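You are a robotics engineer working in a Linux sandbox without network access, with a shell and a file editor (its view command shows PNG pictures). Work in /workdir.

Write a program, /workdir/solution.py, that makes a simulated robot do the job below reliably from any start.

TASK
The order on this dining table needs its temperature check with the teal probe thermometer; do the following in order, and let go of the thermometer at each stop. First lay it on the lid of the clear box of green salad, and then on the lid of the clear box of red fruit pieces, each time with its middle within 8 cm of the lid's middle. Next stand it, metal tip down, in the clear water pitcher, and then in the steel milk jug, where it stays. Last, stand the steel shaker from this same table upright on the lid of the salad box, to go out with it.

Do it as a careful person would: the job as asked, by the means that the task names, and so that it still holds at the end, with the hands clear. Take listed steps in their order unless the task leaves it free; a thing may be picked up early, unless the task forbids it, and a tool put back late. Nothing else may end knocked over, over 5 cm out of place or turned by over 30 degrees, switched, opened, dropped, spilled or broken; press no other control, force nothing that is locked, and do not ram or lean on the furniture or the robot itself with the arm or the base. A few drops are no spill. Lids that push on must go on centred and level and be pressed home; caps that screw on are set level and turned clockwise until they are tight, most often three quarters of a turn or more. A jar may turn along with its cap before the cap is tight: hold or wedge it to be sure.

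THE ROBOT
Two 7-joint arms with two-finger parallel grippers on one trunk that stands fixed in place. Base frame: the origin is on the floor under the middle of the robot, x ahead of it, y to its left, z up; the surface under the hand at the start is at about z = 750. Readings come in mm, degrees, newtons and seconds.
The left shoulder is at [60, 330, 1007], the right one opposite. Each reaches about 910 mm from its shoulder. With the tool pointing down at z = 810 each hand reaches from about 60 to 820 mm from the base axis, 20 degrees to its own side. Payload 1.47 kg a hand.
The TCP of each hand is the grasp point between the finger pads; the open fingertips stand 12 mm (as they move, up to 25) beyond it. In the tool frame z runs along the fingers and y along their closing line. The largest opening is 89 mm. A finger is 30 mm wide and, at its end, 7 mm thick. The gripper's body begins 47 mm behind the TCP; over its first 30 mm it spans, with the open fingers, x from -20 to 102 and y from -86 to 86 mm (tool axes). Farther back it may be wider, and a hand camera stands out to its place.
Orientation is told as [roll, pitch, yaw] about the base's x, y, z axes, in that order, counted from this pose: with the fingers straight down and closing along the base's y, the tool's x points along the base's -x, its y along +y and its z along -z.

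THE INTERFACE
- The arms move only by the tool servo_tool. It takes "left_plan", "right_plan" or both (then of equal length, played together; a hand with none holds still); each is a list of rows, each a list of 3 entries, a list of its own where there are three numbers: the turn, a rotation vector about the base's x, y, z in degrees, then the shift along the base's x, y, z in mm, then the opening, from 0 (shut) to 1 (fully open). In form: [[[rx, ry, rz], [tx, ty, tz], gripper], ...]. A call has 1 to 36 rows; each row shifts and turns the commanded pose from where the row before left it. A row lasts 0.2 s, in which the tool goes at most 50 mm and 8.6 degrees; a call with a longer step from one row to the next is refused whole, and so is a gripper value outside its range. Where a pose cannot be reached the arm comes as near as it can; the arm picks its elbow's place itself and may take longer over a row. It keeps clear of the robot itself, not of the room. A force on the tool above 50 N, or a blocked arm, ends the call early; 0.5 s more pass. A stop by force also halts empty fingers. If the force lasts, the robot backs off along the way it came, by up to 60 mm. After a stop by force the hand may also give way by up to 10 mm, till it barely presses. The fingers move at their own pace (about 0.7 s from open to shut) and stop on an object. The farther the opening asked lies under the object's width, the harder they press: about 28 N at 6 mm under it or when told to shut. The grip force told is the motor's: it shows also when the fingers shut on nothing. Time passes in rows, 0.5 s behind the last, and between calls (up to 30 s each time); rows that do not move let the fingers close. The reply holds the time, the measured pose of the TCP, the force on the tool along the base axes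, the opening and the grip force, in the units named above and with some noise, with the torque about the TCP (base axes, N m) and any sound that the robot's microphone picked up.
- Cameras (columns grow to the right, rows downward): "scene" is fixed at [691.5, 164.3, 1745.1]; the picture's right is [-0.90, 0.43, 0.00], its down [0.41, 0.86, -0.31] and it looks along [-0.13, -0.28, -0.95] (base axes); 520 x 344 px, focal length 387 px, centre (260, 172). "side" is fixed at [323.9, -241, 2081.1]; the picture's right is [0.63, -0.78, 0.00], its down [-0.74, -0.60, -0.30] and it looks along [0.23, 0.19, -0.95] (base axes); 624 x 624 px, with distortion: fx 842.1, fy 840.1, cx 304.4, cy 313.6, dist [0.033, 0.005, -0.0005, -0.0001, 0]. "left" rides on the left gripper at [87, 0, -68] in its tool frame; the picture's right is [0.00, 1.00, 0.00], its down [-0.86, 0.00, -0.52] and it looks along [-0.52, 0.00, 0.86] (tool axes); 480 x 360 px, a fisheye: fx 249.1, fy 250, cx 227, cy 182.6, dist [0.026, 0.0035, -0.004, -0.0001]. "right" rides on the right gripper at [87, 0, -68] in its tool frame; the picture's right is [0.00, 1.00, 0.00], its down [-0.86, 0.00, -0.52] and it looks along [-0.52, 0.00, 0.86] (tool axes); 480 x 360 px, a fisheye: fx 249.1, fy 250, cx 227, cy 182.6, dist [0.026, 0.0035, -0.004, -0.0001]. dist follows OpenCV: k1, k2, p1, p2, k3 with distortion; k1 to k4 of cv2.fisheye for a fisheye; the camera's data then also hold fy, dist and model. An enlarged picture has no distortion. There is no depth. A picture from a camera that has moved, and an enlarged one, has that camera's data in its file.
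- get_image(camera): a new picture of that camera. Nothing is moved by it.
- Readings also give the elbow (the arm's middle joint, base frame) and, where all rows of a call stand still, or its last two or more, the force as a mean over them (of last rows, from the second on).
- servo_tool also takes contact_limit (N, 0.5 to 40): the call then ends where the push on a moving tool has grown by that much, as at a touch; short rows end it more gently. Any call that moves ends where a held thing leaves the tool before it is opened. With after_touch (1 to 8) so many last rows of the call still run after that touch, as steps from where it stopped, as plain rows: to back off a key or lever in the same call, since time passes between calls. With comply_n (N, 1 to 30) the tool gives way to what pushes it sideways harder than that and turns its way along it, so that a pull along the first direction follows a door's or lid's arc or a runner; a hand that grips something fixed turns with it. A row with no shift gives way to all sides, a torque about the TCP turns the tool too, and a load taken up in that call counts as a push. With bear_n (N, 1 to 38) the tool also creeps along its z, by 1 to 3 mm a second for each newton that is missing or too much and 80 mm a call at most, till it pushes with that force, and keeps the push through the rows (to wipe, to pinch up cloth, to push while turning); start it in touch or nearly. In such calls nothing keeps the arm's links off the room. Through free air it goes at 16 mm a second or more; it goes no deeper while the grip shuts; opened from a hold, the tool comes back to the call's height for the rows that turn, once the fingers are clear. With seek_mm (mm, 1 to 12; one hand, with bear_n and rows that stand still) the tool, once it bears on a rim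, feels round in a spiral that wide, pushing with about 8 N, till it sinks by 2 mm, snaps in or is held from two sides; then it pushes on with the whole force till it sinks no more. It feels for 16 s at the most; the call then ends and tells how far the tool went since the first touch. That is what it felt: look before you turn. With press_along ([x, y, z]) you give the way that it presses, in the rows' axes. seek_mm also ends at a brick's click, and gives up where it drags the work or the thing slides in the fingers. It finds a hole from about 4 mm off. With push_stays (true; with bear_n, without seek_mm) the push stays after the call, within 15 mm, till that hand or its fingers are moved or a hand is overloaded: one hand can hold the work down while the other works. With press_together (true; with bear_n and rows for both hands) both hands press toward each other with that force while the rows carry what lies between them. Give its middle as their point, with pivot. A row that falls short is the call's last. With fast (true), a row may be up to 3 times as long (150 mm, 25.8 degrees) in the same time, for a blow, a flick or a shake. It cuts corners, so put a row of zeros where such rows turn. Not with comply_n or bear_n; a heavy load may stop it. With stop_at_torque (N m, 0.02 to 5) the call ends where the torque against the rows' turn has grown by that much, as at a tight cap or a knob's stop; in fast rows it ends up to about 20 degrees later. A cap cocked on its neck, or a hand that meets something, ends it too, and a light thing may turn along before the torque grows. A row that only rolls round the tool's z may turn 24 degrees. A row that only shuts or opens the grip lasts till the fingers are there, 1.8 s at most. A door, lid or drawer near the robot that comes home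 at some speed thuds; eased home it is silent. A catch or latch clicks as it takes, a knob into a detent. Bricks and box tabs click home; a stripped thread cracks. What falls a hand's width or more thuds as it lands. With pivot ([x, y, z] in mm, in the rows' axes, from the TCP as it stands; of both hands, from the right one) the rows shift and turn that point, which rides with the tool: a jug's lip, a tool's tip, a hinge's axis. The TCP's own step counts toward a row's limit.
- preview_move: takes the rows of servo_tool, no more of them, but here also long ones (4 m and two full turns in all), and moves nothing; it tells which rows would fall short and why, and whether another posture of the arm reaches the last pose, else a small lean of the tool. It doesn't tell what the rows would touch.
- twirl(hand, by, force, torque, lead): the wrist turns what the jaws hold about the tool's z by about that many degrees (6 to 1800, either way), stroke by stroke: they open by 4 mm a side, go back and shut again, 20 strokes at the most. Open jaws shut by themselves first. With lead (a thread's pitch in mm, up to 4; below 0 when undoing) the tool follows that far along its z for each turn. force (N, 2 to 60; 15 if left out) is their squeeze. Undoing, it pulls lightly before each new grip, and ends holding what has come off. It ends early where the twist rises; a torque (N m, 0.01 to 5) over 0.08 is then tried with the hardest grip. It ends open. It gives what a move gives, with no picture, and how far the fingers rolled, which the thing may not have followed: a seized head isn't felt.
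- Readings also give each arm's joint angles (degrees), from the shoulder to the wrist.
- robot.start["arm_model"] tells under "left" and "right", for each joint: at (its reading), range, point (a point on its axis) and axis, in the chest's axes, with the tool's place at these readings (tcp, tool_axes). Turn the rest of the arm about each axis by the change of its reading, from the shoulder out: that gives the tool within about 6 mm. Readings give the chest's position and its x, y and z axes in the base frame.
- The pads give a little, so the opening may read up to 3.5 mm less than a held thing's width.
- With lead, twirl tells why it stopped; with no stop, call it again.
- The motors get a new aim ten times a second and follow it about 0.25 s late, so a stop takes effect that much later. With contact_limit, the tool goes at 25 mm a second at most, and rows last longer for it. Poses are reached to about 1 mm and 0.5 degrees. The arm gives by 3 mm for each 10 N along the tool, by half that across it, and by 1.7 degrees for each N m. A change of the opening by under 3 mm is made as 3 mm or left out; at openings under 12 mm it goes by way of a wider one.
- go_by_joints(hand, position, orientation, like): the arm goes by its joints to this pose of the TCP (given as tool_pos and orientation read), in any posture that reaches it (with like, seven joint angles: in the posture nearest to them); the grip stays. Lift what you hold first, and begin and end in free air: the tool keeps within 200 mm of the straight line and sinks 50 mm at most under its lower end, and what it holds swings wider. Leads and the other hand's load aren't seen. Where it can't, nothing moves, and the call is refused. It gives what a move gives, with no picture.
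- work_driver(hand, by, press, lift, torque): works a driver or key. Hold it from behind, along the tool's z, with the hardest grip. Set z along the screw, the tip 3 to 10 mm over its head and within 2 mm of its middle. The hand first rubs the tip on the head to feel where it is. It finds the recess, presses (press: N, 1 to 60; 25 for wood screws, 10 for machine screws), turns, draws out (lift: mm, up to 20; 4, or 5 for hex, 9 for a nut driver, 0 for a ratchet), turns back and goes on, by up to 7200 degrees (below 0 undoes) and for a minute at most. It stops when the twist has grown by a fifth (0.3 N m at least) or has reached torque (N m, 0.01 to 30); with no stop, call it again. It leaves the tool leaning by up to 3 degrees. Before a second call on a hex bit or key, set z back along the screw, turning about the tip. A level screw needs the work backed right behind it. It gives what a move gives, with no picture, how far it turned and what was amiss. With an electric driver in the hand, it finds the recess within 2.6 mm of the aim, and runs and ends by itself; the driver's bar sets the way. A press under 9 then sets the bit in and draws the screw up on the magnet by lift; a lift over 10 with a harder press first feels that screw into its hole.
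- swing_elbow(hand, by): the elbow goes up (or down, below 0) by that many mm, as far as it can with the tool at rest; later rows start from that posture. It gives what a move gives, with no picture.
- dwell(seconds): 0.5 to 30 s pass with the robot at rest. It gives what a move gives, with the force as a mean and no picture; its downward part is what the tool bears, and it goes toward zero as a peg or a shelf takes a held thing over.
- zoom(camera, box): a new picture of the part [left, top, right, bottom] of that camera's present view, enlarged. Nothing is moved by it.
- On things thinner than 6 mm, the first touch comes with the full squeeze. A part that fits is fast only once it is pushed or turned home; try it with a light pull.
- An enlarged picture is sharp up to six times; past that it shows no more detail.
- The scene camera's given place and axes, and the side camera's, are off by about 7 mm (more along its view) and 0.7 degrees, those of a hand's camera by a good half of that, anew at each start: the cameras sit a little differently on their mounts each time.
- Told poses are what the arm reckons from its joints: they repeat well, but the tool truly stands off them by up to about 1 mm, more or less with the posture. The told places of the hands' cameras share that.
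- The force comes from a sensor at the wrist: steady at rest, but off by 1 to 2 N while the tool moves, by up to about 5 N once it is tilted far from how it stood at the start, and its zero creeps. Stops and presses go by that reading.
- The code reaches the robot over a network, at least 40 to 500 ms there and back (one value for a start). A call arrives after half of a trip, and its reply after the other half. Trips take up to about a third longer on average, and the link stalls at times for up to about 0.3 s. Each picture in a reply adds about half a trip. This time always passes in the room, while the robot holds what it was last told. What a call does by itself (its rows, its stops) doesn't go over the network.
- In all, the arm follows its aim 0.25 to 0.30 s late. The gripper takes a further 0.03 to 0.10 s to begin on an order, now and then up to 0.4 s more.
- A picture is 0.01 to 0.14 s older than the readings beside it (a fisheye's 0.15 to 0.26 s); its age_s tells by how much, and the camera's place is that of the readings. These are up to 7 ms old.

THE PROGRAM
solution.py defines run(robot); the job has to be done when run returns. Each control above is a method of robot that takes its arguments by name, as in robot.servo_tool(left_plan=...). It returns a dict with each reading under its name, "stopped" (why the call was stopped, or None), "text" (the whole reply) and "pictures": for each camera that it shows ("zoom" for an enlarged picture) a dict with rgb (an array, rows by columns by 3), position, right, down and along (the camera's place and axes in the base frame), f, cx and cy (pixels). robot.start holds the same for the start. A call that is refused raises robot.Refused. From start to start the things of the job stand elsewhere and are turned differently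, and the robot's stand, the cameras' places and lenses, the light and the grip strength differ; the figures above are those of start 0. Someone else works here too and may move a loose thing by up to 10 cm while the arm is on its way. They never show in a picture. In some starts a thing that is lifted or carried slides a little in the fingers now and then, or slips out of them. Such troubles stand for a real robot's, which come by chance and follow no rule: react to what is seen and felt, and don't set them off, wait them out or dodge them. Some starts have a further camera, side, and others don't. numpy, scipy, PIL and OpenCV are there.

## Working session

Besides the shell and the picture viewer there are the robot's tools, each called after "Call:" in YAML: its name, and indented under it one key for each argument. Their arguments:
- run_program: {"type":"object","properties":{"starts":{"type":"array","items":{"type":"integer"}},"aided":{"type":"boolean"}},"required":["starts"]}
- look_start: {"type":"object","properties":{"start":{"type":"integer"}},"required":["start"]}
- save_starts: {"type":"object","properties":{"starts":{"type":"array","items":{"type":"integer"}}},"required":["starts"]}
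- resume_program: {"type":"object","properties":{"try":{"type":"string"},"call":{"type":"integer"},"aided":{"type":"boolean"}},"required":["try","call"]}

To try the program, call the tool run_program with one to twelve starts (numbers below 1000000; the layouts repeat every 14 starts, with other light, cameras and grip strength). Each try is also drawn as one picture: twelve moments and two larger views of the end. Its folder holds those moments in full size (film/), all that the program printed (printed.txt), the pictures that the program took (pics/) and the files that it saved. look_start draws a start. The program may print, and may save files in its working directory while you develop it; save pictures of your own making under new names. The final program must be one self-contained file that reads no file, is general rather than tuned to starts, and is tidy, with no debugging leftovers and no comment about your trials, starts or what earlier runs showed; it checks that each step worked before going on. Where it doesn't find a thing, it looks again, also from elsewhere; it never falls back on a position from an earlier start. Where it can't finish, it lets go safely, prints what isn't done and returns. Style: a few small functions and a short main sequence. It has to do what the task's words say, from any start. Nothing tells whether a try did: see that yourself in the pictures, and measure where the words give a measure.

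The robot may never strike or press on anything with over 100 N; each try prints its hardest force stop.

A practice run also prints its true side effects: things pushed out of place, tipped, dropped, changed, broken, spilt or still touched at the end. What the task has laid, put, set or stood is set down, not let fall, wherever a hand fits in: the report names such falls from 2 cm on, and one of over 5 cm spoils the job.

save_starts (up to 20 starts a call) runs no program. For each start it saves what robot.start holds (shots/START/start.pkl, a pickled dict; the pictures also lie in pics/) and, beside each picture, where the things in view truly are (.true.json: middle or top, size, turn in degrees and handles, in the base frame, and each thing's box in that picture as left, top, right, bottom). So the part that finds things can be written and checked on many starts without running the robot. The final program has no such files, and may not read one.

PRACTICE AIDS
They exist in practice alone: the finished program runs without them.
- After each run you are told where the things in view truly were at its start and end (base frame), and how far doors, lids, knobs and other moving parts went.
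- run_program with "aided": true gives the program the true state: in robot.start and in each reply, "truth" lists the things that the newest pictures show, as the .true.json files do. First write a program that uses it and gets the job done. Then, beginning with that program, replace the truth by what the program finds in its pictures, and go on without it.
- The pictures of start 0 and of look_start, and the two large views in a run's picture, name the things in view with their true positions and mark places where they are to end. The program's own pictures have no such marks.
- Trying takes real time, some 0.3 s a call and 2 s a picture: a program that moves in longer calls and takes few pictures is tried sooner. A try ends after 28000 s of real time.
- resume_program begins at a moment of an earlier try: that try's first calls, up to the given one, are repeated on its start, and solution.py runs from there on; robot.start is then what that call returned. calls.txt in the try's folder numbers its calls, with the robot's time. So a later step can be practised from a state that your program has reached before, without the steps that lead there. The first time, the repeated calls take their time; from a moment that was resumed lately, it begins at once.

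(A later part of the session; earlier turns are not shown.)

```bash
cd /workdir && sed -n 640,900p main.py; cat dbg.py; cat odd.sh
```

```text
    def park(self, hand):
        self.fly(hand, mirrored(hand, STATION))

    def raise_elbow(self, hand):
        return self.attempt(self.robot.swing_elbow, hand=hand, by=250)

    def jaws(self, hand, width):
        self.opening[hand] = width / WIDE
        self.state = self.robot.servo_tool(**{hand + "_plan": [[[0, 0, 0], [0, 0, 0], self.opening[hand]]]})

    def back_off(self, hand):
        self.move(hand, along(self.pose(hand), -90), touch=8)

    def let_go(self, hand, name):
        self.jaws(hand, OPEN[name])
        self.back_off(hand)

    def set_down(self, hand, name):
        """Lower the thing straight down till it touches, and leave it there."""
        self.move(hand, raised(self.pose(hand), -400), touch=4)
        self.let_go(hand, name)


# ---------------------------------------------------------------- the job

def survey(rig, world, wanted):
    """Look over the table and note where the things are; look again from elsewhere if a wanted one doesn't show."""
    for hand in SIDE:
        rig.jaws(hand, WIDE)
    for lookouts in LOOKOUTS:
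        pictures = {hand: [] for hand in SIDE}
        for pose in lookouts:
            for hand in SIDE:
                rig.fly(hand, mirrored(hand, pose))
            for hand in SIDE:
                pictures[hand].append(rig.picture(hand))
        rig.shifts = rig.shifts or {hand: hand_camera_shift(pictures[hand]) for hand in SIDE}
        views = [View(picture, rig.shifts[hand]) for hand in SIDE for picture in pictures[hand]]
        for name in THINGS:
            at = find(views, name, world)
            if at is not None:
                world[name], wanted = at, wanted - {name}
        if not wanted:
            rig.shifts["scene"] = scene_camera_shift(rig.picture("scene"), world)
            return
    raise Trouble("I can't find the " + " and the ".join(sorted(wanted)))


def note_moves(views, world, skip):
    """Note the things that show clearly in another place than before. Tells whether there were any."""
    moved, slack = False, grid(range(-4, 5, 2), range(-4, 5, 2), [0], [-4, 0, 4], [0])
    for name in [n for n in LIKELY if n != skip]:
        at = find(views, name, world, 130, LIKELY)
        if at is not None and apart(at, world[name]) > 12:
            new, old = (total(views, View.edge_match, OUTLINE[name], pose + slack).max() for pose in (at, world[name]))
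            if new > 1.6 * old:
                world[name], moved = at, True
    return moved


def seek(rig, world, name):
    """Find a thing anew: from where the hands are, or else by a survey."""
    views = rig.look()
    note_moves(views, world, name)
    at = find(views, name, world)
    if at is None:
        survey(rig, world, {name})
    else:
        world[name] = at


def go_to_grasp(rig, world, name, target, spent):
    """Bring a hand over the thing for the best grasp that is within reach and unlike the spent ones."""
    for hand, grip, hold in plans(world, name, target):
        if len(spent) > 30 or any(hand == h and np.abs(grip - g).max() < 9 for h, g in spent):
            continue
        rig.park("left" if hand == "right" else "right")
        above, ready, _ = approach(hand, grip)
        lifted = grip + clear_shift(name, world[name])
        if (rig.is_at(hand, ready, 25) or rig.fly(hand, above)) and rig.reaches(hand, ready, grip, lifted):
            return hand, grip, hold
        spent.append((hand, grip))
    return None


def is_still_at(view, name, at):
    """Whether the hand's own camera shows the thing where it is about to be gripped."""
    for shape in SHAPES[TOPPLED if name == SHAKER and not stands(at) else name]:
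        offset = climb(lambda d: view.edge_match(OUTLINE[shape], compose(at, d)), [2, 2, 2, 0, 0])
        now = compose(at, offset)[None]
        if np.linalg.norm(offset) < 8 and view.edge_match(OUTLINE[shape], now) > 0.6 and view.colour_match(shape, now) > 0.15:
            return True
    return False


def pick_up(rig, world, name, hand, grip, hold):
    """Take the thing, looking on the way whether it is still there. Tells whether the hand has it."""
    rig.jaws(hand, OPEN[name])
    if not rig.move(hand, along(grip, -90), touch=6):
        rig.back_off(hand)
        return False
    views = rig.look()
    planned, seen = compose(grip, hold), find(views, name, world, 150)
    if note_moves(views, world, name) or seen is None or np.linalg.norm((seen - planned)[:3]) > 12:
        return False
    world[name], seen = seen, flipped(seen) if planned[4] < 0 else seen.copy()
    seen[3] = planned[3] if name == SHAKER and stands(seen) else wrap(seen[3], planned[3])
    if np.abs(seen - planned)[3:].max() > 10:
        return False
    grip = holding(seen, hold)
    if rig.move(hand, along(grip, -60), grip, touch=5) and is_still_at(rig.view(hand), name, seen):
        rig.jaws(hand, 0)
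        if rig.holds(hand, name):
            rig.move(hand, grip + clear_shift(name, seen), step=15)
        if rig.holds(hand, name):
            return True
    rig.let_go(hand, name)
    return False


def carry(rig, world, hand, name, hold, goals):
    """Carry the thing to just over the first of the goals that the arm can reach, and return that goal."""
    for goal in goals:
        end = unwound(hand, holding(goal, hold))
        way = carry_way(world, hand, name, hold, rig.pose(hand), end + clear_shift(name, goal))
        if way and (rig.reaches(hand, *way, end) or rig.raise_elbow(hand) and rig.reaches(hand, *way, end)):
            return goal if rig.holds(hand, name) and rig.move(hand, *way) else None
    return None


def lower(rig, hand, name, hold, goal):
    """Lower the thing till it touches. Tells whether that was at the goal; if not, it is lifted again."""
    end = holding(goal, hold)
    hover = end + clear_shift(name, goal)
    early = 15 if name == PROBE and stands(goal) else 42  # a thing may hang lower than planned, or meet a vessel's rim
    rig.move(hand, hover, raised(end, 45), raised(end, 9), touch=4)
    if rig.holds(hand, name) and rig.pose(hand)[2] < end[2] + early:
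        rig.move(hand, end, raised(end, -12), step=1.5, touch=3)
        if rig.state["stopped"] and rig.holds(hand, name):
            return True
    rig.move(hand, hover, touch=15)
    return False


def seen_hold(rig, views, hand, name, hold):
    """How the thing sits in the hand: near to how it was taken, unless it has clearly slid."""
    pose, shape = rig.pose(hand), name if rig.state[hand + "_width"] > 26 else EDGEWISE
    tail, swing = (STEM, 28) if name == PROBE else (BELLY, 60)

    def score(holds):
        poses = compose(pose, holds)
        return total(views, View.match, shape, poses) + total(views, View.edge_match, tail, poses) / 2

    holds = hold + grid(range(-32, 33, 4), [0], range(-16, 37, 4), [0], range(-swing, swing + 1, 4))
    same, slid = (start + climb(lambda d: score(start + d) - 0.006 * (d * d).sum(1), [2, 1, 2, 1, 2])
                  for start in (hold, holds[np.argmax(score(holds))]))
    seen = slid if score(slid) > 1.15 * score(same) else same
    return hold if name == SHAKER and abs(seen[4] - hold[4]) < 8 else seen


def put_down(rig, world, name, target, hand, grip, hold):
    """Set the held thing down at the target, or failing that where it was. Tells whether it was left at the target."""
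    origin, missed = compose(grip, hold), []
    for back in [False] * 6 + [True] * 2:
        goals, scores = placings(world, hand, name, target, hold)
        goals = [goals[k] for k in np.argsort(-scores) if np.isfinite(scores[k])]
        goals = [g for g in goals if all(abs(wrap(g[3] - m[3])) > 25 for m in missed)][:12:2]
        goal = carry(rig, world, hand, name, hold, [origin] if back else goals)
        if goal is not None and not back:
            views, taken = rig.look(), hold
            hold = seen_hold(rig, views, hand, name, hold) if stands(goal) else hold
            if note_moves(views, world, name) or np.abs(hold - taken).max() > 5:
                continue
        if goal is not None:
            if lower(rig, hand, name, hold, goal):
                world[name] = flipped(goal) if goal[4] < 0 else goal
                rig.let_go(hand, name)
                return not back
            missed.append(goal)
        rig.state = rig.robot.dwell(seconds=1.5)
        if not rig.holds(hand, name):
            rig.let_go(hand, name)
            return False
    rig.set_down(hand, name)
    return False


def transfer(rig, world, name, target):
    """Put a thing at the target. If no grasp leads there, it is first left where it can be taken in a better way."""
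    spent, dead_ends = [], 0
    for attempt in range(1, 16):
        for stop in [target] + [PITCHER] * (target == JUG) + [ASIDE]:
            plan = go_to_grasp(rig, world, name, stop, spent)
            if plan:
                break
        if plan:
            put = pick_up(rig, world, name, *plan) and put_down(rig, world, name, stop, *plan)
            seek(rig, world, name)
            if put and is_placed(world, name, target):
                return
            spent.append(plan[:2])
        else:
            spent, dead_ends = [], dead_ends + 1
        if dead_ends > 2:
            raise Trouble(f"I can't get hold of the {name} where it is")
        if not plan or attempt % 4 == 0:
            survey(rig, world, {name})
    raise Trouble(f"the {name} doesn't stay at the {target}")


def confirm(rig, world, name, target):
    """See with the hands clear that a thing is still at its target, and put it back if it isn't."""
    for hand in SIDE:
        rig.park(hand)
    seek(rig, world, name)
    if not is_placed(world, name, target):
        transfer(rig, world, name, target)


def clear_hands(rig):
    """Set down whatever is still held and bring both hands away from the table."""
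    for hand in SIDE:
        for name in HELD:
            if rig.opening[hand] == 0 and rig.holds(hand, name):
                rig.set_down(hand, name)
        rig.park(hand)


def run(robot):
    rig, world = Rig(robot), {}
    left = STEPS
    try:
        survey(rig, world, set(THINGS))
        for done, (name, target) in enumerate(STEPS):
            left = STEPS[done:]
            transfer(rig, world, name, target)
        for name, target in STEPS[-2:]:
            left = [(name, target)]
            confirm(rig, world, name, target)
    except (Trouble, robot.Refused) as trouble:
        print(f"Stopped: {trouble}. Not done: " + ", ".join(f"{name} to the {target}" for name, target in left))
    finally:
        clear_hands(rig)


# ---- debug tail
import pickle as _pk, time as _tm
_N = open("notes.txt", "w"); _LOG = []; _TRUE = {}; _RIG = []
def _note(*a): print(*a, file=_N, flush=True)
def _r(v): return None if v is None else np.round(np.asarray(v, float), 1).tolist()
_AGE = {}
def _truth(ts):
    for t in ts or []:
        if "centre" not in t: continue
        n = {"probe thermometer": PROBE, "oregano shaker": SHAKER}.get(t["name"], t["name"]); c = np.array(t["centre"], float)
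        _AGE[n] = len(_LOG)
        if n == PROBE:
            d = unit(c - t["handles"][0]); _TRUE[n] = np.array([*(c - 62.5 * d), np.degrees(np.arctan2(d[1], d[0])), np.degrees(np.arccos(-d[2]))])
        elif n == SHAKER: _TRUE[n] = np.array([c[0], c[1], c[2] + 44, 0, t.get("tilt", 0)])
        elif n in VESSEL:
            d = unit(np.array(t["handles"][0][:2]) - c[:2]); _TRUE[n] = np.array([*(c[:2] - 29 * d), c[2] + VESSEL[n][2] / 2, np.degrees(np.arctan2(d[1], d[0])), 0])
        elif n in (SALAD, FRUIT): _TRUE[n] = np.array([c[0], c[1], LID, t["yaw"], 0])
def _picture(self, camera):
    q = self.robot.get_image(camera=camera); _truth(q.get("truth")); p = q["pictures"][camera]; p["id"] = len(_LOG)
    _LOG.append(dict(cam=camera, pic=p, truth=q.get("truth"), true=dict(_TRUE), poses={h: self.pose(h) for h in SIDE}, clock=self.state["clock"])); _RIG[:] = [self]
    return p
Rig.picture = _picture
_CALLS = []
def _wrap(name, show):
    f = globals()[name]
    def g(*a):
        t = _tm.time(); pre = show(a, None, True); out = f(*a); s = show(a, out, False)
        if s: _note(s, "(%.1fs)" % (_tm.time() - t))
        return out
    globals()[name] = g
def _sfind(a, out, pre):
    if pre or len(a) > 4: return
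    views, name = a[:2]; _CALLS.append(dict(f="find", ids=[v.picture.get("id") for v in views], name=name, world=dict(a[2]), span=a[3:] and a[3], out=out))
    s = "    find %s %s %s" % (name, [v.picture.get("id") for v in views], _r(out))
    if out is not None:
        s += " ev %s" % np.round([max(float(v.match(k, out[None])[0]) for k in SHAPES[name]) for v in views], 2).tolist()
        if name in _TRUE and _AGE[name] >= views[0].picture["id"]:
            d = out - _TRUE[name]; d[3] = 0 if name == SHAKER else (d[3] + 45) % 90 - 45 if name in (SALAD, FRUIT) else wrap(d[3]); s += " err %s%s" % (_r(d), " BAD" * int(np.abs(d).max() > 8))
    return s
_wrap("find", _sfind)
_wrap("go_to_grasp", lambda a, o, pre: None if pre else "%s -> %s: %s t=%.0f" % (a[2], a[3], o and (o[0], _r(o[1]), _r(o[2])), a[0].state["clock"]))
_wrap("pick_up", lambda a, o, pre: None if pre else "  pick %s width %s" % (o, a[0].state[a[3] + "_width"]))
def _sstill(a, o, pre):
    if pre: return
    _CALLS.append(dict(f="still", ids=[a[0].picture.get("id")], name=a[1], at=a[2], out=o))
    return "    still %s [%s]" % (o, a[0].picture.get("id"))
_wrap("is_still_at", _sstill)
_wrap("carry", lambda a, o, pre: None if pre else "  carry %s width %s" % (_r(o), a[0].state[a[2] + "_width"]))
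def _slower(a, o, pre):
    rig, hand, name, hold, goal = a
    if pre:
        _CALLS.append(dict(f="hover", ids=list(range(len(_LOG) - 3, len(_LOG))), name=name, hand=hand, hold=hold, pose=rig.pose(hand), goal=goal))
        if name in _TRUE and name == PROBE and _AGE[name] >= len(_LOG) - 3 and np.abs(_LOG[-1]["poses"][hand] - rig.pose(hand)).max() < 3:
            h = rig.pose(hand); T = _TRUE[name] if abs(wrap(_TRUE[name][3] - h[3])) < 90 else flipped(_TRUE[name]); d = relative(h, T) - hold; d[3] = wrap(d[3]); _note("    true slide", _r(d))
        return
    return "  lower %s off %s" % (o, _r(rig.pose(hand) - unwound(hand, holding(goal, hold))))
_wrap("lower", _slower)
_wrap("seen_hold", lambda a, o, pre: None if pre or np.abs(o - a[4]).max() <= 5 else "    SLID %s" % _r(o - a[4]))
_W = {}
def _smoves(a, o, pre):
    if pre: _W.clear(); _W.update(a[1]); return
    return "\n".join("    MOVED %s %s -> %s true %s" % (n, _r(_W[n]), _r(a[1][n]), _r(_TRUE.get(n))) for n in _W if a[1][n] is not _W[n])
_wrap("note_moves", _smoves)
_wrap("is_placed", lambda a, o, pre: None if pre else "  placed %s" % o)
_mv = Rig.move
def _move(self, hand, *way, **k):
    ok = _mv(self, hand, *way, **k)
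    if not ok and k.get("step") != 1.5: _note("    move", hand, "short by", _r(unwound(hand, way[-1]) - self.pose(hand)), str(self.state["stopped"])[:110], self.state[hand + "_width"], "t", self.state["clock"])
    return ok
Rig.move = _move
_re = Rig.reaches
def _reaches(self, hand, *way):
    ok = _re(self, hand, *way)
    if not ok: _note("    no reach", hand, _r(way[-1]))
    return ok
Rig.reaches = _reaches
def _attempt(self, control, **k):
    try: self.state = control(**k)
    except self.robot.Refused as x:
        _note("    refused", k, str(x)[:160]); return False
    return True
Rig.attempt = _attempt
_run = run
def run(robot):
    try: _run(robot)
    finally: _pk.dump(dict(log=_LOG, calls=_CALLS, shifts=_RIG[0].shifts), open("log.pkl", "wb"))
#!/bin/bash
for d in runs/$1_start*; do echo == $d; grep -E "DROP|BAD|SLID|MOVED|short|False|None t|refused|no reach|carry None|find (therm|shaker).*None|-> table" $d/notes.txt | cut -c1-175; grep "true slide" $d/notes.txt | tr -d '[],' | awk '{for(i=3;i<=7;i++) if($i>6||$i<-6){print; break}}'; cat $d/printed.txt | cut -c1-200; done
```

```bash
cd /workdir && cat main.py dbg.py > solution.py && python -c "import ast;ast.parse(open('solution.py').read())" && cat stops.py && df -h /workdir | tail -1
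```

```text
import sys,glob,re
from ov import *
for d in sorted(glob.glob(f'runs/{sys.argv[1]}_start*')):
    D=pickle.load(open(d+'/log.pkl','rb')); L=open(d+'/notes.txt').read().split('\n'); out=[]; k=0
    for a,b in zip(L,L[1:]):
        if b.startswith('  placed True') and k<5:
            i=eval(re.search(r'\[[0-9, ]+\]',a).group())[-1]; T=D['log'][i]['true']; n,t=STEPS[k]; k+=1; at=T[n]
            if t in VESSEL: out.append('%s tip off %.0f z %.0f tilt %.0f'%(t[:5],apart(along(at,TIP),T[t]),along(at,TIP)[2],at[4]))
            else: out.append('%s %.0f z %.0f'%(t[:5],apart(along(at,62.5) if n==PROBE else at,T[t]),at[2]))
    print(d[5:],' | '.join(out))
/dev/vda        252G  4.8G   77G   6% /
```

Call:
run_program:
  starts: [84,85,86,87,88,89,90,91,92,93,94,95]
  aided: true

```text
start 84: the program ran to its end; ended at 333 s after 155 calls; force stops 0; side effects: none; picture: runs/028_start84/film.png
truly, at the start (base frame, mm): probe thermometer middle [474.0, -134.0, 760.0], turned 77.0 degrees; salad box middle [868.0, 10.0, 780.0], turned 90.0 degrees; fruit box middle [598.0, 7.0, 780.0], turned -86.0 degrees; water pitcher top [590.0, -300.0, 754.0], turned -100.0 degrees; oregano shaker middle [490.0, 230.0, 815.0], turned 0.0 degrees; water pitcher middle [590.0, -329.0, 830.0], turned 0.0 degrees
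truly, at the end (base frame, mm): probe thermometer middle [800.0, -157.0, 859.0], turned -180.0 degrees; salad box middle [868.0, 10.0, 780.0], turned 90.0 degrees; fruit box middle [598.0, 7.0, 780.0], turned -86.0 degrees; oregano shaker middle [867.0, 9.0, 875.0], turned -65.0 degrees; water pitcher middle [590.0, -329.0, 830.0], turned 0.0 degrees

start 85: the program ran to its end; ended at 323 s after 151 calls; force stops 0; side effects: none; picture: runs/028_start85/film.png
truly, at the start (base frame, mm): probe thermometer middle [428.0, -186.0, 760.0], turned -176.0 degrees; salad box middle [810.0, 47.0, 780.0], turned -125.0 degrees; fruit box middle [384.0, 50.0, 780.0], turned 0.0 degrees; oregano shaker middle [440.0, 230.0, 815.0], turned 0.0 degrees; water pitcher middle [540.0, -329.0, 830.0], turned 0.0 degrees; milk jug middle [652.0, 49.0, 825.0], turned 4.0 degrees
truly, at the end (base frame, mm): probe thermometer middle [644.0, 72.0, 859.0], turned -141.0 degrees; salad box middle [810.0, 47.0, 780.0], turned -125.0 degrees; fruit box middle [384.0, 50.0, 780.0], turned 0.0 degrees; water pitcher top [540.0, -300.0, 754.0], turned -100.0 degrees; oregano shaker middle [814.0, 55.0, 875.0], turned -80.0 degrees; water pitcher middle [540.0, -329.0, 830.0], turned 0.0 degrees

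start 86: the program ran to its end; ended at 320 s after 156 calls; force stops 0; side effects: none; picture: runs/028_start86/film.png
truly, at the start (base frame, mm): probe thermometer middle [408.0, -43.0, 760.0], turned -6.0 degrees; salad box middle [572.0, 67.0, 780.0], turned 68.0 degrees; fruit box middle [380.0, 123.0, 780.0], turned -56.0 degrees; oregano shaker middle [440.0, 330.0, 815.0], turned 0.0 degrees; water pitcher middle [540.0, -229.0, 830.0], turned 0.0 degrees
truly, at the end (base frame, mm): probe thermometer middle [744.0, 147.0, 859.0], turned -179.0 degrees; salad box middle [572.0, 67.0, 780.0], turned 68.0 degrees; fruit box middle [380.0, 123.0, 780.0], turned -56.0 degrees; oregano shaker middle [573.0, 69.0, 875.0], turned -20.0 degrees; water pitcher middle [540.0, -229.0, 830.0], turned 0.0 degrees

start 87: the program ran to its end; ended at 303 s after 150 calls; force stops 0; side effects: none; picture: runs/028_start87/film.png
truly, at the start (base frame, mm): probe thermometer middle [315.0, -222.0, 760.0], turned 95.0 degrees; salad box middle [748.0, 107.0, 780.0], turned 48.0 degrees; fruit box middle [417.0, 84.0, 780.0], turned 115.0 degrees; oregano shaker middle [390.0, 280.0, 815.0], turned 0.0 degrees; water pitcher middle [490.0, -279.0, 830.0], turned 0.0 degrees; milk jug middle [657.0, -163.0, 825.0], turned -1.0 degrees
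truly, at the end (base frame, mm): probe thermometer middle [652.0, -128.0, 859.0], turned 141.0 degrees; salad box middle [748.0, 107.0, 780.0], turned 48.0 degrees; fruit box middle [417.0, 84.0, 780.0], turned 115.0 degrees; oregano shaker middle [751.0, 108.0, 875.0], turned -110.0 degrees; water pitcher middle [490.0, -278.0, 830.0], turned 0.0 degrees

start 88: the program ran to its end; ended at 343 s after 189 calls; force stops 0; side effects: none; picture: runs/028_start88/film.png
truly, at the start (base frame, mm): probe thermometer middle [378.0, -152.0, 760.0], turned -111.0 degrees; salad box middle [676.0, 75.0, 780.0], turned -155.0 degrees; fruit box middle [534.0, 20.0, 780.0], turned 88.0 degrees; water pitcher top [540.0, -300.0, 754.0], turned -100.0 degrees; oregano shaker middle [440.0, 230.0, 815.0], turned 0.0 degrees; water pitcher middle [540.0, -329.0, 830.0], turned 0.0 degrees; milk jug middle [750.0, -171.0, 825.0], turned 65.0 degrees
truly, at the end (base frame, mm): probe thermometer middle [715.0, -158.0, 859.0], turned 179.0 degrees; salad box middle [676.0, 75.0, 780.0], turned -155.0 degrees; fruit box middle [534.0, 20.0, 780.0], turned 88.0 degrees; water pitcher top [540.0, -300.0, 754.0], turned -100.0 degrees; oregano shaker middle [680.0, 77.0, 875.0], turned -16.0 degrees; water pitcher middle [540.0, -329.0, 830.0], turned 0.0 degrees

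start 89: the program ran to its end; ended at 331 s after 154 calls; force stops 0; side effects: none; picture: runs/028_start89/film.png
truly, at the start (base frame, mm): probe thermometer middle [464.0, -211.0, 760.0], turned 0.0 degrees; salad box middle [512.0, -32.0, 780.0], turned -122.0 degrees; fruit box middle [358.0, 105.0, 780.0], turned 178.0 degrees; water pitcher top [540.0, -300.0, 754.0], turned -100.0 degrees; oregano shaker middle [440.0, 230.0, 815.0], turned 0.0 degrees; water pitcher middle [540.0, -329.0, 830.0], turned 0.0 degrees
truly, at the end (base frame, mm): probe thermometer middle [818.0, -119.0, 859.0], turned -171.0 degrees; salad box middle [512.0, -32.0, 780.0], turned -122.0 degrees; fruit box middle [358.0, 105.0, 780.0], turned 178.0 degrees; water pitcher top [540.0, -300.0, 754.0], turned -100.0 degrees; oregano shaker middle [514.0, -31.0, 875.0], turned -31.0 degrees; water pitcher middle [540.0, -329.0, 830.0], turned 0.0 degrees

start 90: the program ran to its end; ended at 363 s after 168 calls; force stops 0; side effects: none; picture: runs/028_start90/film.png
truly, at the start (base frame, mm): probe thermometer middle [410.0, -175.0, 760.0], turned 92.0 degrees; salad box middle [687.0, 56.0, 780.0], turned 117.0 degrees; fruit box middle [375.0, 42.0, 780.0], turned -139.0 degrees; water pitcher top [540.0, -300.0, 754.0], turned -100.0 degrees; oregano shaker middle [440.0, 230.0, 815.0], turned 0.0 degrees; water pitcher middle [540.0, -329.0, 830.0], turned 0.0 degrees
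truly, at the end (base frame, mm): probe thermometer middle [725.0, -186.0, 859.0], turned 171.0 degrees; salad box middle [687.0, 56.0, 780.0], turned 117.0 degrees; fruit box middle [375.0, 42.0, 780.0], turned -139.0 degrees; water pitcher top [540.0, -300.0, 754.0], turned -100.0 degrees; oregano shaker middle [691.0, 54.0, 875.0], turned -30.0 degrees; water pitcher middle [540.0, -328.0, 830.0], turned 0.0 degrees

start 91: the program ran to its end; ended at 337 s after 161 calls; force stops 0; side effects: none; picture: runs/028_start91/film.png
truly, at the start (base frame, mm): probe thermometer middle [460.0, -42.0, 760.0], turned -85.0 degrees; salad box middle [661.0, 113.0, 780.0], turned 103.0 degrees; fruit box middle [350.0, 112.0, 780.0], turned -102.0 degrees; oregano shaker middle [390.0, 280.0, 815.0], turned 0.0 degrees; water pitcher middle [490.0, -279.0, 830.0], turned 0.0 degrees; milk jug middle [598.0, -83.0, 825.0], turned 11.0 degrees
truly, at the end (base frame, mm): probe thermometer middle [584.0, -51.0, 859.0], turned 149.0 degrees; salad box middle [661.0, 113.0, 780.0], turned 103.0 degrees; fruit box middle [350.0, 112.0, 780.0], turned -102.0 degrees; oregano shaker middle [658.0, 111.0, 875.0], turned -22.0 degrees; water pitcher middle [490.0, -279.0, 830.0], turned 0.0 degrees

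start 92: the program ran to its end; ended at 322 s after 162 calls; force stops 0; side effects: none; picture: runs/028_start92/film.png
truly, at the start (base frame, mm): probe thermometer middle [492.0, -8.0, 760.0], turned 5.0 degrees; salad box middle [587.0, 184.0, 780.0], turned 138.0 degrees; fruit box middle [402.0, 164.0, 780.0], turned 118.0 degrees; water pitcher top [490.0, -200.0, 754.0], turned -100.0 degrees; oregano shaker middle [390.0, 330.0, 815.0], turned 0.0 degrees; water pitcher middle [490.0, -229.0, 830.0], turned 0.0 degrees; milk jug middle [731.0, -11.0, 825.0], turned 120.0 degrees
truly, at the end (base frame, mm): probe thermometer middle [697.0, -24.0, 859.0], turned 156.0 degrees; salad box middle [587.0, 184.0, 780.0], turned 138.0 degrees; fruit box middle [402.0, 164.0, 780.0], turned 118.0 degrees; oregano shaker middle [588.0, 185.0, 875.0], turned -20.0 degrees; water pitcher middle [490.0, -229.0, 830.0], turned 0.0 degrees

start 93: the program ran to its end; ended at 315 s after 157 calls; force stops 0; side effects: none; picture: runs/028_start93/film.png
truly, at the start (base frame, mm): probe thermometer middle [410.0, -54.0, 760.0], turned 15.0 degrees; salad box middle [631.0, 166.0, 780.0], turned 131.0 degrees; fruit box middle [365.0, 172.0, 780.0], turned 62.0 degrees; oregano shaker middle [440.0, 330.0, 815.0], turned 0.0 degrees; water pitcher middle [540.0, -229.0, 830.0], turned 0.0 degrees; milk jug middle [693.0, -65.0, 825.0], turned -11.0 degrees
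truly, at the end (base frame, mm): probe thermometer middle [691.0, -32.0, 859.0], turned 149.0 degrees; salad box middle [631.0, 166.0, 780.0], turned 131.0 degrees; fruit box middle [365.0, 172.0, 780.0], turned 62.0 degrees; oregano shaker middle [632.0, 166.0, 875.0], turned -20.0 degrees; water pitcher middle [540.0, -229.0, 830.0], turned 0.0 degrees

start 94: the program ran to its end; ended at 303 s after 153 calls; force stops 0; side effects: none; picture: runs/028_start94/film.png
truly, at the start (base frame, mm): probe thermometer middle [404.0, -125.0, 760.0], turned 103.0 degrees; salad box middle [563.0, 66.0, 780.0], turned -89.0 degrees; fruit box middle [374.0, 91.0, 780.0], turned 66.0 degrees; water pitcher top [540.0, -300.0, 754.0], turned -100.0 degrees; oregano shaker middle [440.0, 230.0, 815.0], turned 0.0 degrees; water pitcher middle [540.0, -329.0, 830.0], turned 0.0 degrees
truly, at the end (base frame, mm): probe thermometer middle [734.0, -144.0, 859.0], turned -180.0 degrees; salad box middle [563.0, 66.0, 780.0], turned -89.0 degrees; fruit box middle [374.0, 91.0, 780.0], turned 66.0 degrees; water pitcher top [540.0, -300.0, 754.0], turned -100.0 degrees; oregano shaker middle [565.0, 68.0, 875.0], turned -21.0 degrees; water pitcher middle [540.0, -329.0, 830.0], turned 0.0 degrees

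start 95: the program ran to its end; ended at 326 s after 151 calls; force stops 0; side effects: none; picture: runs/028_start95/film.png
truly, at the start (base frame, mm): probe thermometer middle [481.0, -76.0, 760.0], turned -180.0 degrees; salad box middle [726.0, 67.0, 780.0], turned -10.0 degrees; fruit box middle [393.0, 81.0, 780.0], turned 125.0 degrees; water pitcher top [540.0, -300.0, 754.0], turned -100.0 degrees; oregano shaker middle [440.0, 230.0, 815.0], turned 0.0 degrees; water pitcher middle [540.0, -329.0, 830.0], turned 0.0 degrees
truly, at the end (base frame, mm): probe thermometer middle [822.0, -92.0, 859.0], turned 180.0 degrees; salad box middle [726.0, 67.0, 780.0], turned -10.0 degrees; fruit box middle [393.0, 81.0, 780.0], turned 125.0 degrees; oregano shaker middle [722.0, 67.0, 875.0], turned 56.0 degrees; water pitcher middle [540.0, -329.0, 830.0], turned 0.0 degrees
```

```bash
cd /workdir && python stops.py 028; ./odd.sh 028
```

```text
028_start84 salad 45 z 820 | fruit 44 z 820 | water tip off 45 z 755 tilt 30 | milk  tip off 47 z 755 tilt 28 | salad 1 z 919
028_start85 salad 43 z 820 | fruit 49 z 820 | water tip off 44 z 754 tilt 29 | milk  tip off 46 z 755 tilt 28 | salad 9 z 919
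028_start86 salad 42 z 820 | fruit 47 z 820 | water tip off 46 z 755 tilt 30 | milk  tip off 45 z 755 tilt 27 | salad 2 z 919
028_start87 salad 45 z 820 | fruit 42 z 820 | water tip off 45 z 755 tilt 30 | milk  tip off 47 z 755 tilt 28 | salad 3 z 919
028_start88 salad 35 z 820 | fruit 43 z 820 | water tip off 47 z 756 tilt 30 | milk  tip off 45 z 755 tilt 27 | salad 4 z 919
028_start89 salad 41 z 820 | fruit 38 z 820 | water tip off 46 z 756 tilt 30 | milk  tip off 45 z 755 tilt 28 | salad 2 z 919
028_start90 salad 45 z 820 | fruit 45 z 820 | water tip off 45 z 755 tilt 30 | milk  tip off 48 z 756 tilt 28 | salad 4 z 919
028_start91 salad 40 z 820 | fruit 42 z 820 | water tip off 44 z 754 tilt 29 | milk  tip off 44 z 754 tilt 27 | salad 4 z 919
028_start92 salad 42 z 820 | fruit 43 z 820 | water tip off 46 z 756 tilt 30 | milk  tip off 44 z 754 tilt 27 | salad 1 z 919
028_start93 salad 41 z 820 | fruit 46 z 820 | water tip off 46 z 756 tilt 30 | milk  tip off 46 z 755 tilt 28 | salad 1 z 919
028_start94 salad 42 z 820 | fruit 44 z 820 | water tip off 46 z 756 tilt 30 | milk  tip off 45 z 755 tilt 27 | salad 3 z 919
028_start95 salad 39 z 820 | fruit 44 z 820 | water tip off 45 z 755 tilt 29 | milk  tip off 45 z 755 tilt 27 | salad 4 z 919
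== runs/028_start84
== runs/028_start85
    find fruit box [0, 2, 4, 1, 3, 5] [392.9, 49.9, 810.0, -0.2, 0.0] ev [0.45, 0.62, 0.1, 0.36, 0.0, 0.24] err [8.9, -0.1, 0.0, -0.2, 0.0] BAD (1.4s)
    refused {'hand': 'left', 'position': [330.12641063888583, -194.66010430368235, 1100.0], 'orientation': [0.0, 30.000000000000018, -175.4278909222311], 'like': [62.757880668
    move left short by [-0.7, 0.1, -4.6, 0.0, 0.1] stopped in row 6 (left hand): the force on the tool changed by as much as was asked; the commanded pose now li 62.7 t 300.9
== runs/028_start86
    find milk jug [0, 2, 4, 1, 3, 5] [752.4, 147.0, 900.0, 342.0, 0.0] ev [0.07, 1.12, 1.08, 0.14, 0.48, -0.01] err [-0.5, -1.4, 0.0, 11.7, 0.0] BAD (1.8s)
== runs/028_start87
== runs/028_start88
    move left short by [-0.2, 0.7, -1.8, -0.4, -0.0] stopped in row 6 (left hand): the force on the tool changed by as much as was asked; the commanded pose now li 31.9 t 75.5
    move left short by [238.8, -153.7, 59.6, -5.1, 0.3] stopped in row 1 (left hand): the held thing left the tool; the commanded pose is now the measured one 0.0 t 263.2
  carry None width 0.0 (2.6s)
    still False [57] (0.0s)
  pick False width 88.9 (37.4s)
    true slide 3.0 -0.5 8.7 0.1 -5.2
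== runs/028_start89
    find thermometer [57, 58, 59] [788.8, -126.0, 917.2, -0.4, 25.7] ev [0.19, 0.42, 0.57] err [-0.6, -2.4, 2.8, -9.5, -1.9] BAD (5.1s)
== runs/028_start90
    move right short by [-17.0, 14.7, 92.8, -0.1, -0.2] stopped in row 7 (right hand): the held thing left the tool; the commanded pose is now the measured one 0.0 t 240.7
  pick False width 54.1 (63.0s)
    find thermometer [64, 65, 66] [700.3, -177.2, 912.3, 365.1, 29.1] ev [0.08, 0.66, 0.82] err [4.6, 4.2, -1.7, 14.0, 0.7] BAD (4.8s)
== runs/028_start91
    SLID [-2.7, 0.3, 1.9, -0.8, -5.1] (0.5s)
== runs/028_start92
    SLID [-0.0, 0.2, 5.1, -0.3, -0.3] (0.6s)
== runs/028_start93
== runs/028_start94
== runs/028_start95
```

View /workdir/runs/028_start88/film.png

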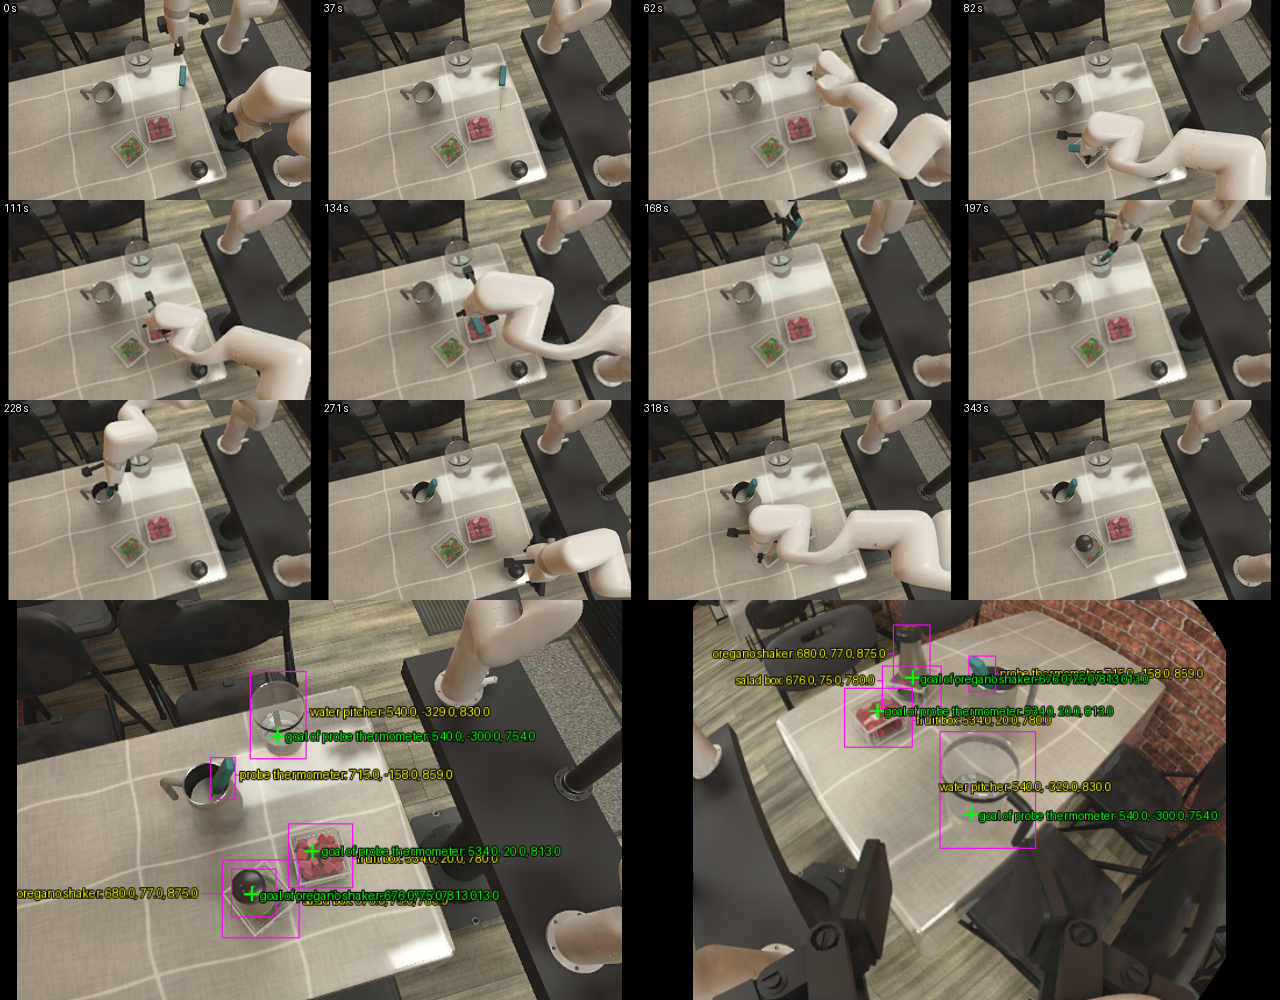

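```bash
cd /workdir && cp main.py solution.py && python -m pyflakes solution.py 2>&1 | head; awk '{ if (length($0)>m) m=length($0) } END {print "longest line", m}' solution.py; grep -nE "truth|open\(|pickle|print\(" solution.py; md5sum solution.py
```

```text
python3.13: No module named pyflakes
longest line 129
881:        print(f"Stopped: {trouble}. Not done: " + ", ".join(f"{name} to the {target}" for name, target in left))
2fba17e4dfdc5cec0c4ecd65b96d9a66  solution.py
```

Call:
run_program:
  starts: [112,113,114,115,116,117,118,119,120,121,122,123]

```text
start 112: the program ran to its end; ended at 393 s after 174 calls; force stops 0; side effects: none; picture: runs/029_start112/film.png
truly, at the start (base frame, mm): probe thermometer middle [474.0, -134.0, 760.0], turned 77.0 degrees; salad box middle [868.0, 10.0, 780.0], turned 90.0 degrees; fruit box middle [598.0, 7.0, 780.0], turned -86.0 degrees; water pitcher top [590.0, -300.0, 754.0], turned -100.0 degrees; oregano shaker middle [490.0, 230.0, 815.0], turned 0.0 degrees; water pitcher middle [590.0, -329.0, 830.0], turned 0.0 degrees
truly, at the end (base frame, mm): probe thermometer middle [800.0, -156.0, 859.0], turned 180.0 degrees; salad box middle [868.0, 10.0, 780.0], turned 90.0 degrees; fruit box middle [598.0, 7.0, 780.0], turned -86.0 degrees; water pitcher top [590.0, -300.0, 754.0], turned -100.0 degrees; oregano shaker middle [869.0, 8.0, 875.0], turned -65.0 degrees; water pitcher middle [590.0, -329.0, 830.0], turned 0.0 degrees

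start 113: the program ran to its end; ended at 332 s after 152 calls; force stops 0; side effects: none; picture: runs/029_start113/film.png
truly, at the start (base frame, mm): probe thermometer middle [428.0, -186.0, 760.0], turned -176.0 degrees; salad box middle [810.0, 47.0, 780.0], turned -125.0 degrees; fruit box middle [384.0, 50.0, 780.0], turned 0.0 degrees; water pitcher top [540.0, -300.0, 754.0], turned -100.0 degrees; cook line stand middle [-3280.0, 3300.0, 380.0], turned 0.0 degrees; oregano shaker middle [440.0, 230.0, 815.0], turned 0.0 degrees; water pitcher middle [540.0, -329.0, 830.0], turned 0.0 degrees; milk jug middle [652.0, 49.0, 825.0], turned 4.0 degrees
truly, at the end (base frame, mm): probe thermometer middle [642.0, 74.0, 859.0], turned -142.0 degrees; salad box middle [810.0, 47.0, 780.0], turned -125.0 degrees; fruit box middle [384.0, 50.0, 780.0], turned 0.0 degrees; water pitcher top [540.0, -300.0, 754.0], turned -100.0 degrees; cook line stand middle [-3280.0, 3300.0, 380.0], turned 0.0 degrees; oregano shaker middle [813.0, 50.0, 875.0], turned -80.0 degrees; water pitcher middle [540.0, -329.0, 830.0], turned 0.0 degrees

start 114: the program ran to its end; ended at 316 s after 156 calls; force stops 0; side effects: none; picture: runs/029_start114/film.png
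truly, at the start (base frame, mm): probe thermometer middle [408.0, -43.0, 760.0], turned -6.0 degrees; salad box middle [572.0, 67.0, 780.0], turned 68.0 degrees; fruit box middle [380.0, 123.0, 780.0], turned -56.0 degrees; water pitcher top [540.0, -200.0, 754.0], turned -100.0 degrees; oregano shaker middle [440.0, 330.0, 815.0], turned 0.0 degrees; water pitcher middle [540.0, -229.0, 830.0], turned 0.0 degrees
truly, at the end (base frame, mm): probe thermometer middle [744.0, 147.0, 859.0], turned 178.0 degrees; salad box middle [572.0, 67.0, 780.0], turned 68.0 degrees; fruit box middle [380.0, 123.0, 780.0], turned -56.0 degrees; oregano shaker middle [568.0, 70.0, 875.0], turned -21.0 degrees; water pitcher middle [540.0, -229.0, 830.0], turned 0.0 degrees

start 115: the program ran to its end; ended at 386 s after 183 calls; force stops 0; side effects: none; picture: runs/029_start115/film.png
truly, at the start (base frame, mm): probe thermometer middle [315.0, -222.0, 760.0], turned 95.0 degrees; salad box middle [748.0, 107.0, 780.0], turned 48.0 degrees; fruit box middle [417.0, 84.0, 780.0], turned 115.0 degrees; oregano shaker middle [390.0, 280.0, 815.0], turned 0.0 degrees; water pitcher middle [490.0, -279.0, 830.0], turned 0.0 degrees; milk jug middle [657.0, -163.0, 825.0], turned -1.0 degrees
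truly, at the end (base frame, mm): probe thermometer middle [650.0, -130.0, 859.0], turned 138.0 degrees; salad box middle [748.0, 107.0, 780.0], turned 48.0 degrees; fruit box middle [417.0, 84.0, 780.0], turned 115.0 degrees; oregano shaker middle [750.0, 106.0, 875.0], turned 84.0 degrees; water pitcher middle [490.0, -279.0, 830.0], turned 0.0 degrees

start 116: the program ran to its end; ended at 452 s after 210 calls; force stops 0; side effects: none; picture: runs/029_start116/film.png
truly, at the start (base frame, mm): probe thermometer middle [378.0, -152.0, 760.0], turned -111.0 degrees; salad box middle [676.0, 75.0, 780.0], turned -155.0 degrees; fruit box middle [534.0, 20.0, 780.0], turned 88.0 degrees; water pitcher top [540.0, -300.0, 754.0], turned -100.0 degrees; oregano shaker middle [440.0, 230.0, 815.0], turned 0.0 degrees; water pitcher middle [540.0, -329.0, 830.0], turned 0.0 degrees; milk jug middle [750.0, -171.0, 825.0], turned 65.0 degrees
truly, at the end (base frame, mm): probe thermometer middle [715.0, -155.0, 859.0], turned -180.0 degrees; salad box middle [676.0, 75.0, 780.0], turned -155.0 degrees; fruit box middle [534.0, 20.0, 780.0], turned 88.0 degrees; water pitcher top [544.0, -305.0, 754.0], turned -104.0 degrees; oregano shaker middle [679.0, 79.0, 875.0], turned -5.0 degrees; water pitcher middle [541.0, -333.0, 830.0], turned -4.0 degrees

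start 117: the program ran to its end; ended at 399 s after 175 calls; force stops 0; side effects: none; picture: runs/029_start117/film.png
truly, at the start (base frame, mm): probe thermometer middle [464.0, -211.0, 760.0], turned 0.0 degrees; salad box middle [512.0, -32.0, 780.0], turned -122.0 degrees; fruit box middle [358.0, 105.0, 780.0], turned 178.0 degrees; water pitcher top [540.0, -300.0, 754.0], turned -100.0 degrees; oregano shaker middle [440.0, 230.0, 815.0], turned 0.0 degrees; water pitcher middle [540.0, -329.0, 830.0], turned 0.0 degrees
truly, at the end (base frame, mm): probe thermometer middle [819.0, -117.0, 859.0], turned -180.0 degrees; salad box middle [512.0, -32.0, 780.0], turned -122.0 degrees; fruit box middle [358.0, 105.0, 780.0], turned 178.0 degrees; oregano shaker middle [511.0, -29.0, 875.0], turned -32.0 degrees; water pitcher middle [540.0, -329.0, 830.0], turned 0.0 degrees

start 118: the program ran to its end; ended at 596 s after 257 calls; force stops 0; side effects: none; picture: runs/029_start118/film.png
truly, at the start (base frame, mm): probe thermometer middle [410.0, -175.0, 760.0], turned 92.0 degrees; salad box middle [687.0, 56.0, 780.0], turned 117.0 degrees; fruit box middle [375.0, 42.0, 780.0], turned -139.0 degrees; water pitcher top [540.0, -300.0, 754.0], turned -100.0 degrees; oregano shaker middle [440.0, 230.0, 815.0], turned 0.0 degrees; water pitcher middle [540.0, -329.0, 830.0], turned 0.0 degrees; milk jug middle [730.0, -216.0, 825.0], turned -6.0 degrees
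truly, at the end (base frame, mm): probe thermometer middle [725.0, -183.0, 859.0], turned 169.0 degrees; salad box middle [687.0, 56.0, 780.0], turned 117.0 degrees; fruit box middle [375.0, 43.0, 780.0], turned -139.0 degrees; water pitcher top [541.0, -300.0, 754.0], turned -101.0 degrees; oregano shaker middle [685.0, 61.0, 875.0], turned -32.0 degrees; water pitcher middle [540.0, -328.0, 830.0], turned -1.0 degrees

start 119: the program ran to its end; ended at 381 s after 175 calls; force stops 0; side effects: none; picture: runs/029_start119/film.png
truly, at the start (base frame, mm): probe thermometer middle [460.0, -42.0, 760.0], turned -85.0 degrees; salad box middle [661.0, 113.0, 780.0], turned 103.0 degrees; fruit box middle [350.0, 112.0, 780.0], turned -102.0 degrees; oregano shaker middle [390.0, 280.0, 815.0], turned 0.0 degrees; water pitcher middle [490.0, -279.0, 830.0], turned 0.0 degrees; milk jug middle [598.0, -83.0, 825.0], turned 11.0 degrees
truly, at the end (base frame, mm): probe thermometer middle [585.0, -50.0, 859.0], turned 150.0 degrees; salad box middle [661.0, 113.0, 780.0], turned 103.0 degrees; fruit box middle [350.0, 112.0, 780.0], turned -102.0 degrees; oregano shaker middle [661.0, 109.0, 875.0], turned -20.0 degrees; water pitcher middle [490.0, -279.0, 830.0], turned 0.0 degrees

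start 120: the program ran to its end; ended at 350 s after 162 calls; force stops 0; side effects: none; picture: runs/029_start120/film.png
truly, at the start (base frame, mm): probe thermometer middle [492.0, -8.0, 760.0], turned 5.0 degrees; salad box middle [587.0, 184.0, 780.0], turned 138.0 degrees; fruit box middle [402.0, 164.0, 780.0], turned 118.0 degrees; water pitcher top [490.0, -200.0, 754.0], turned -100.0 degrees; oregano shaker middle [390.0, 330.0, 815.0], turned 0.0 degrees; water pitcher middle [490.0, -229.0, 830.0], turned 0.0 degrees; milk jug middle [731.0, -11.0, 825.0], turned 120.0 degrees
truly, at the end (base frame, mm): probe thermometer middle [698.0, -22.0, 859.0], turned 151.0 degrees; salad box middle [587.0, 184.0, 780.0], turned 138.0 degrees; fruit box middle [402.0, 164.0, 780.0], turned 118.0 degrees; oregano shaker middle [587.0, 184.0, 875.0], turned -21.0 degrees; water pitcher middle [490.0, -229.0, 830.0], turned 0.0 degrees

start 121: the program ran to its end; ended at 710 s after 399 calls; force stops 0; side effects: none; picture: runs/029_start121/film.png
truly, at the start (base frame, mm): probe thermometer middle [410.0, -54.0, 760.0], turned 15.0 degrees; salad box middle [631.0, 166.0, 780.0], turned 131.0 degrees; fruit box middle [365.0, 172.0, 780.0], turned 62.0 degrees; water pitcher top [540.0, -200.0, 754.0], turned -100.0 degrees; oregano shaker middle [440.0, 330.0, 815.0], turned 0.0 degrees; water pitcher middle [540.0, -229.0, 830.0], turned 0.0 degrees; milk jug middle [693.0, -65.0, 825.0], turned -11.0 degrees
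truly, at the end (base frame, mm): probe thermometer middle [690.0, -33.0, 859.0], turned 146.0 degrees; salad box middle [633.0, 164.0, 780.0], turned 132.0 degrees; fruit box middle [365.0, 172.0, 780.0], turned 62.0 degrees; oregano shaker middle [641.0, 166.0, 875.0], turned -120.0 degrees; water pitcher middle [540.0, -229.0, 830.0], turned 0.0 degrees

start 122: the program ran to its end; ended at 347 s after 153 calls; force stops 0; side effects: none; picture: runs/029_start122/film.png
truly, at the start (base frame, mm): probe thermometer middle [404.0, -125.0, 760.0], turned 103.0 degrees; salad box middle [563.0, 66.0, 780.0], turned -89.0 degrees; fruit box middle [374.0, 91.0, 780.0], turned 66.0 degrees; water pitcher top [540.0, -300.0, 754.0], turned -100.0 degrees; oregano shaker middle [440.0, 230.0, 815.0], turned 0.0 degrees; water pitcher middle [540.0, -329.0, 830.0], turned 0.0 degrees; milk jug middle [724.0, -124.0, 825.0], turned -139.0 degrees
truly, at the end (base frame, mm): probe thermometer middle [734.0, -142.0, 859.0], turned 179.0 degrees; salad box middle [563.0, 66.0, 780.0], turned -89.0 degrees; fruit box middle [374.0, 91.0, 780.0], turned 66.0 degrees; water pitcher top [540.0, -300.0, 754.0], turned -100.0 degrees; oregano shaker middle [562.0, 70.0, 875.0], turned -21.0 degrees; water pitcher middle [540.0, -329.0, 830.0], turned 0.0 degrees

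start 123: the program ran to its end; ended at 373 s after 151 calls; force stops 0; side effects: none; picture: runs/029_start123/film.png
truly, at the start (base frame, mm): probe thermometer middle [481.0, -76.0, 760.0], turned -180.0 degrees; salad box middle [726.0, 67.0, 780.0], turned -10.0 degrees; fruit box middle [393.0, 81.0, 780.0], turned 125.0 degrees; water pitcher top [540.0, -300.0, 754.0], turned -100.0 degrees; oregano shaker middle [440.0, 230.0, 815.0], turned 0.0 degrees; water pitcher middle [540.0, -329.0, 830.0], turned 0.0 degrees
truly, at the end (base frame, mm): probe thermometer middle [823.0, -91.0, 859.0], turned -179.0 degrees; salad box middle [726.0, 67.0, 780.0], turned -10.0 degrees; fruit box middle [393.0, 81.0, 780.0], turned 125.0 degrees; water pitcher top [540.0, -300.0, 754.0], turned -100.0 degrees; oregano shaker middle [724.0, 69.0, 875.0], turned 55.0 degrees; water pitcher middle [540.0, -329.0, 830.0], turned 0.0 degrees
```

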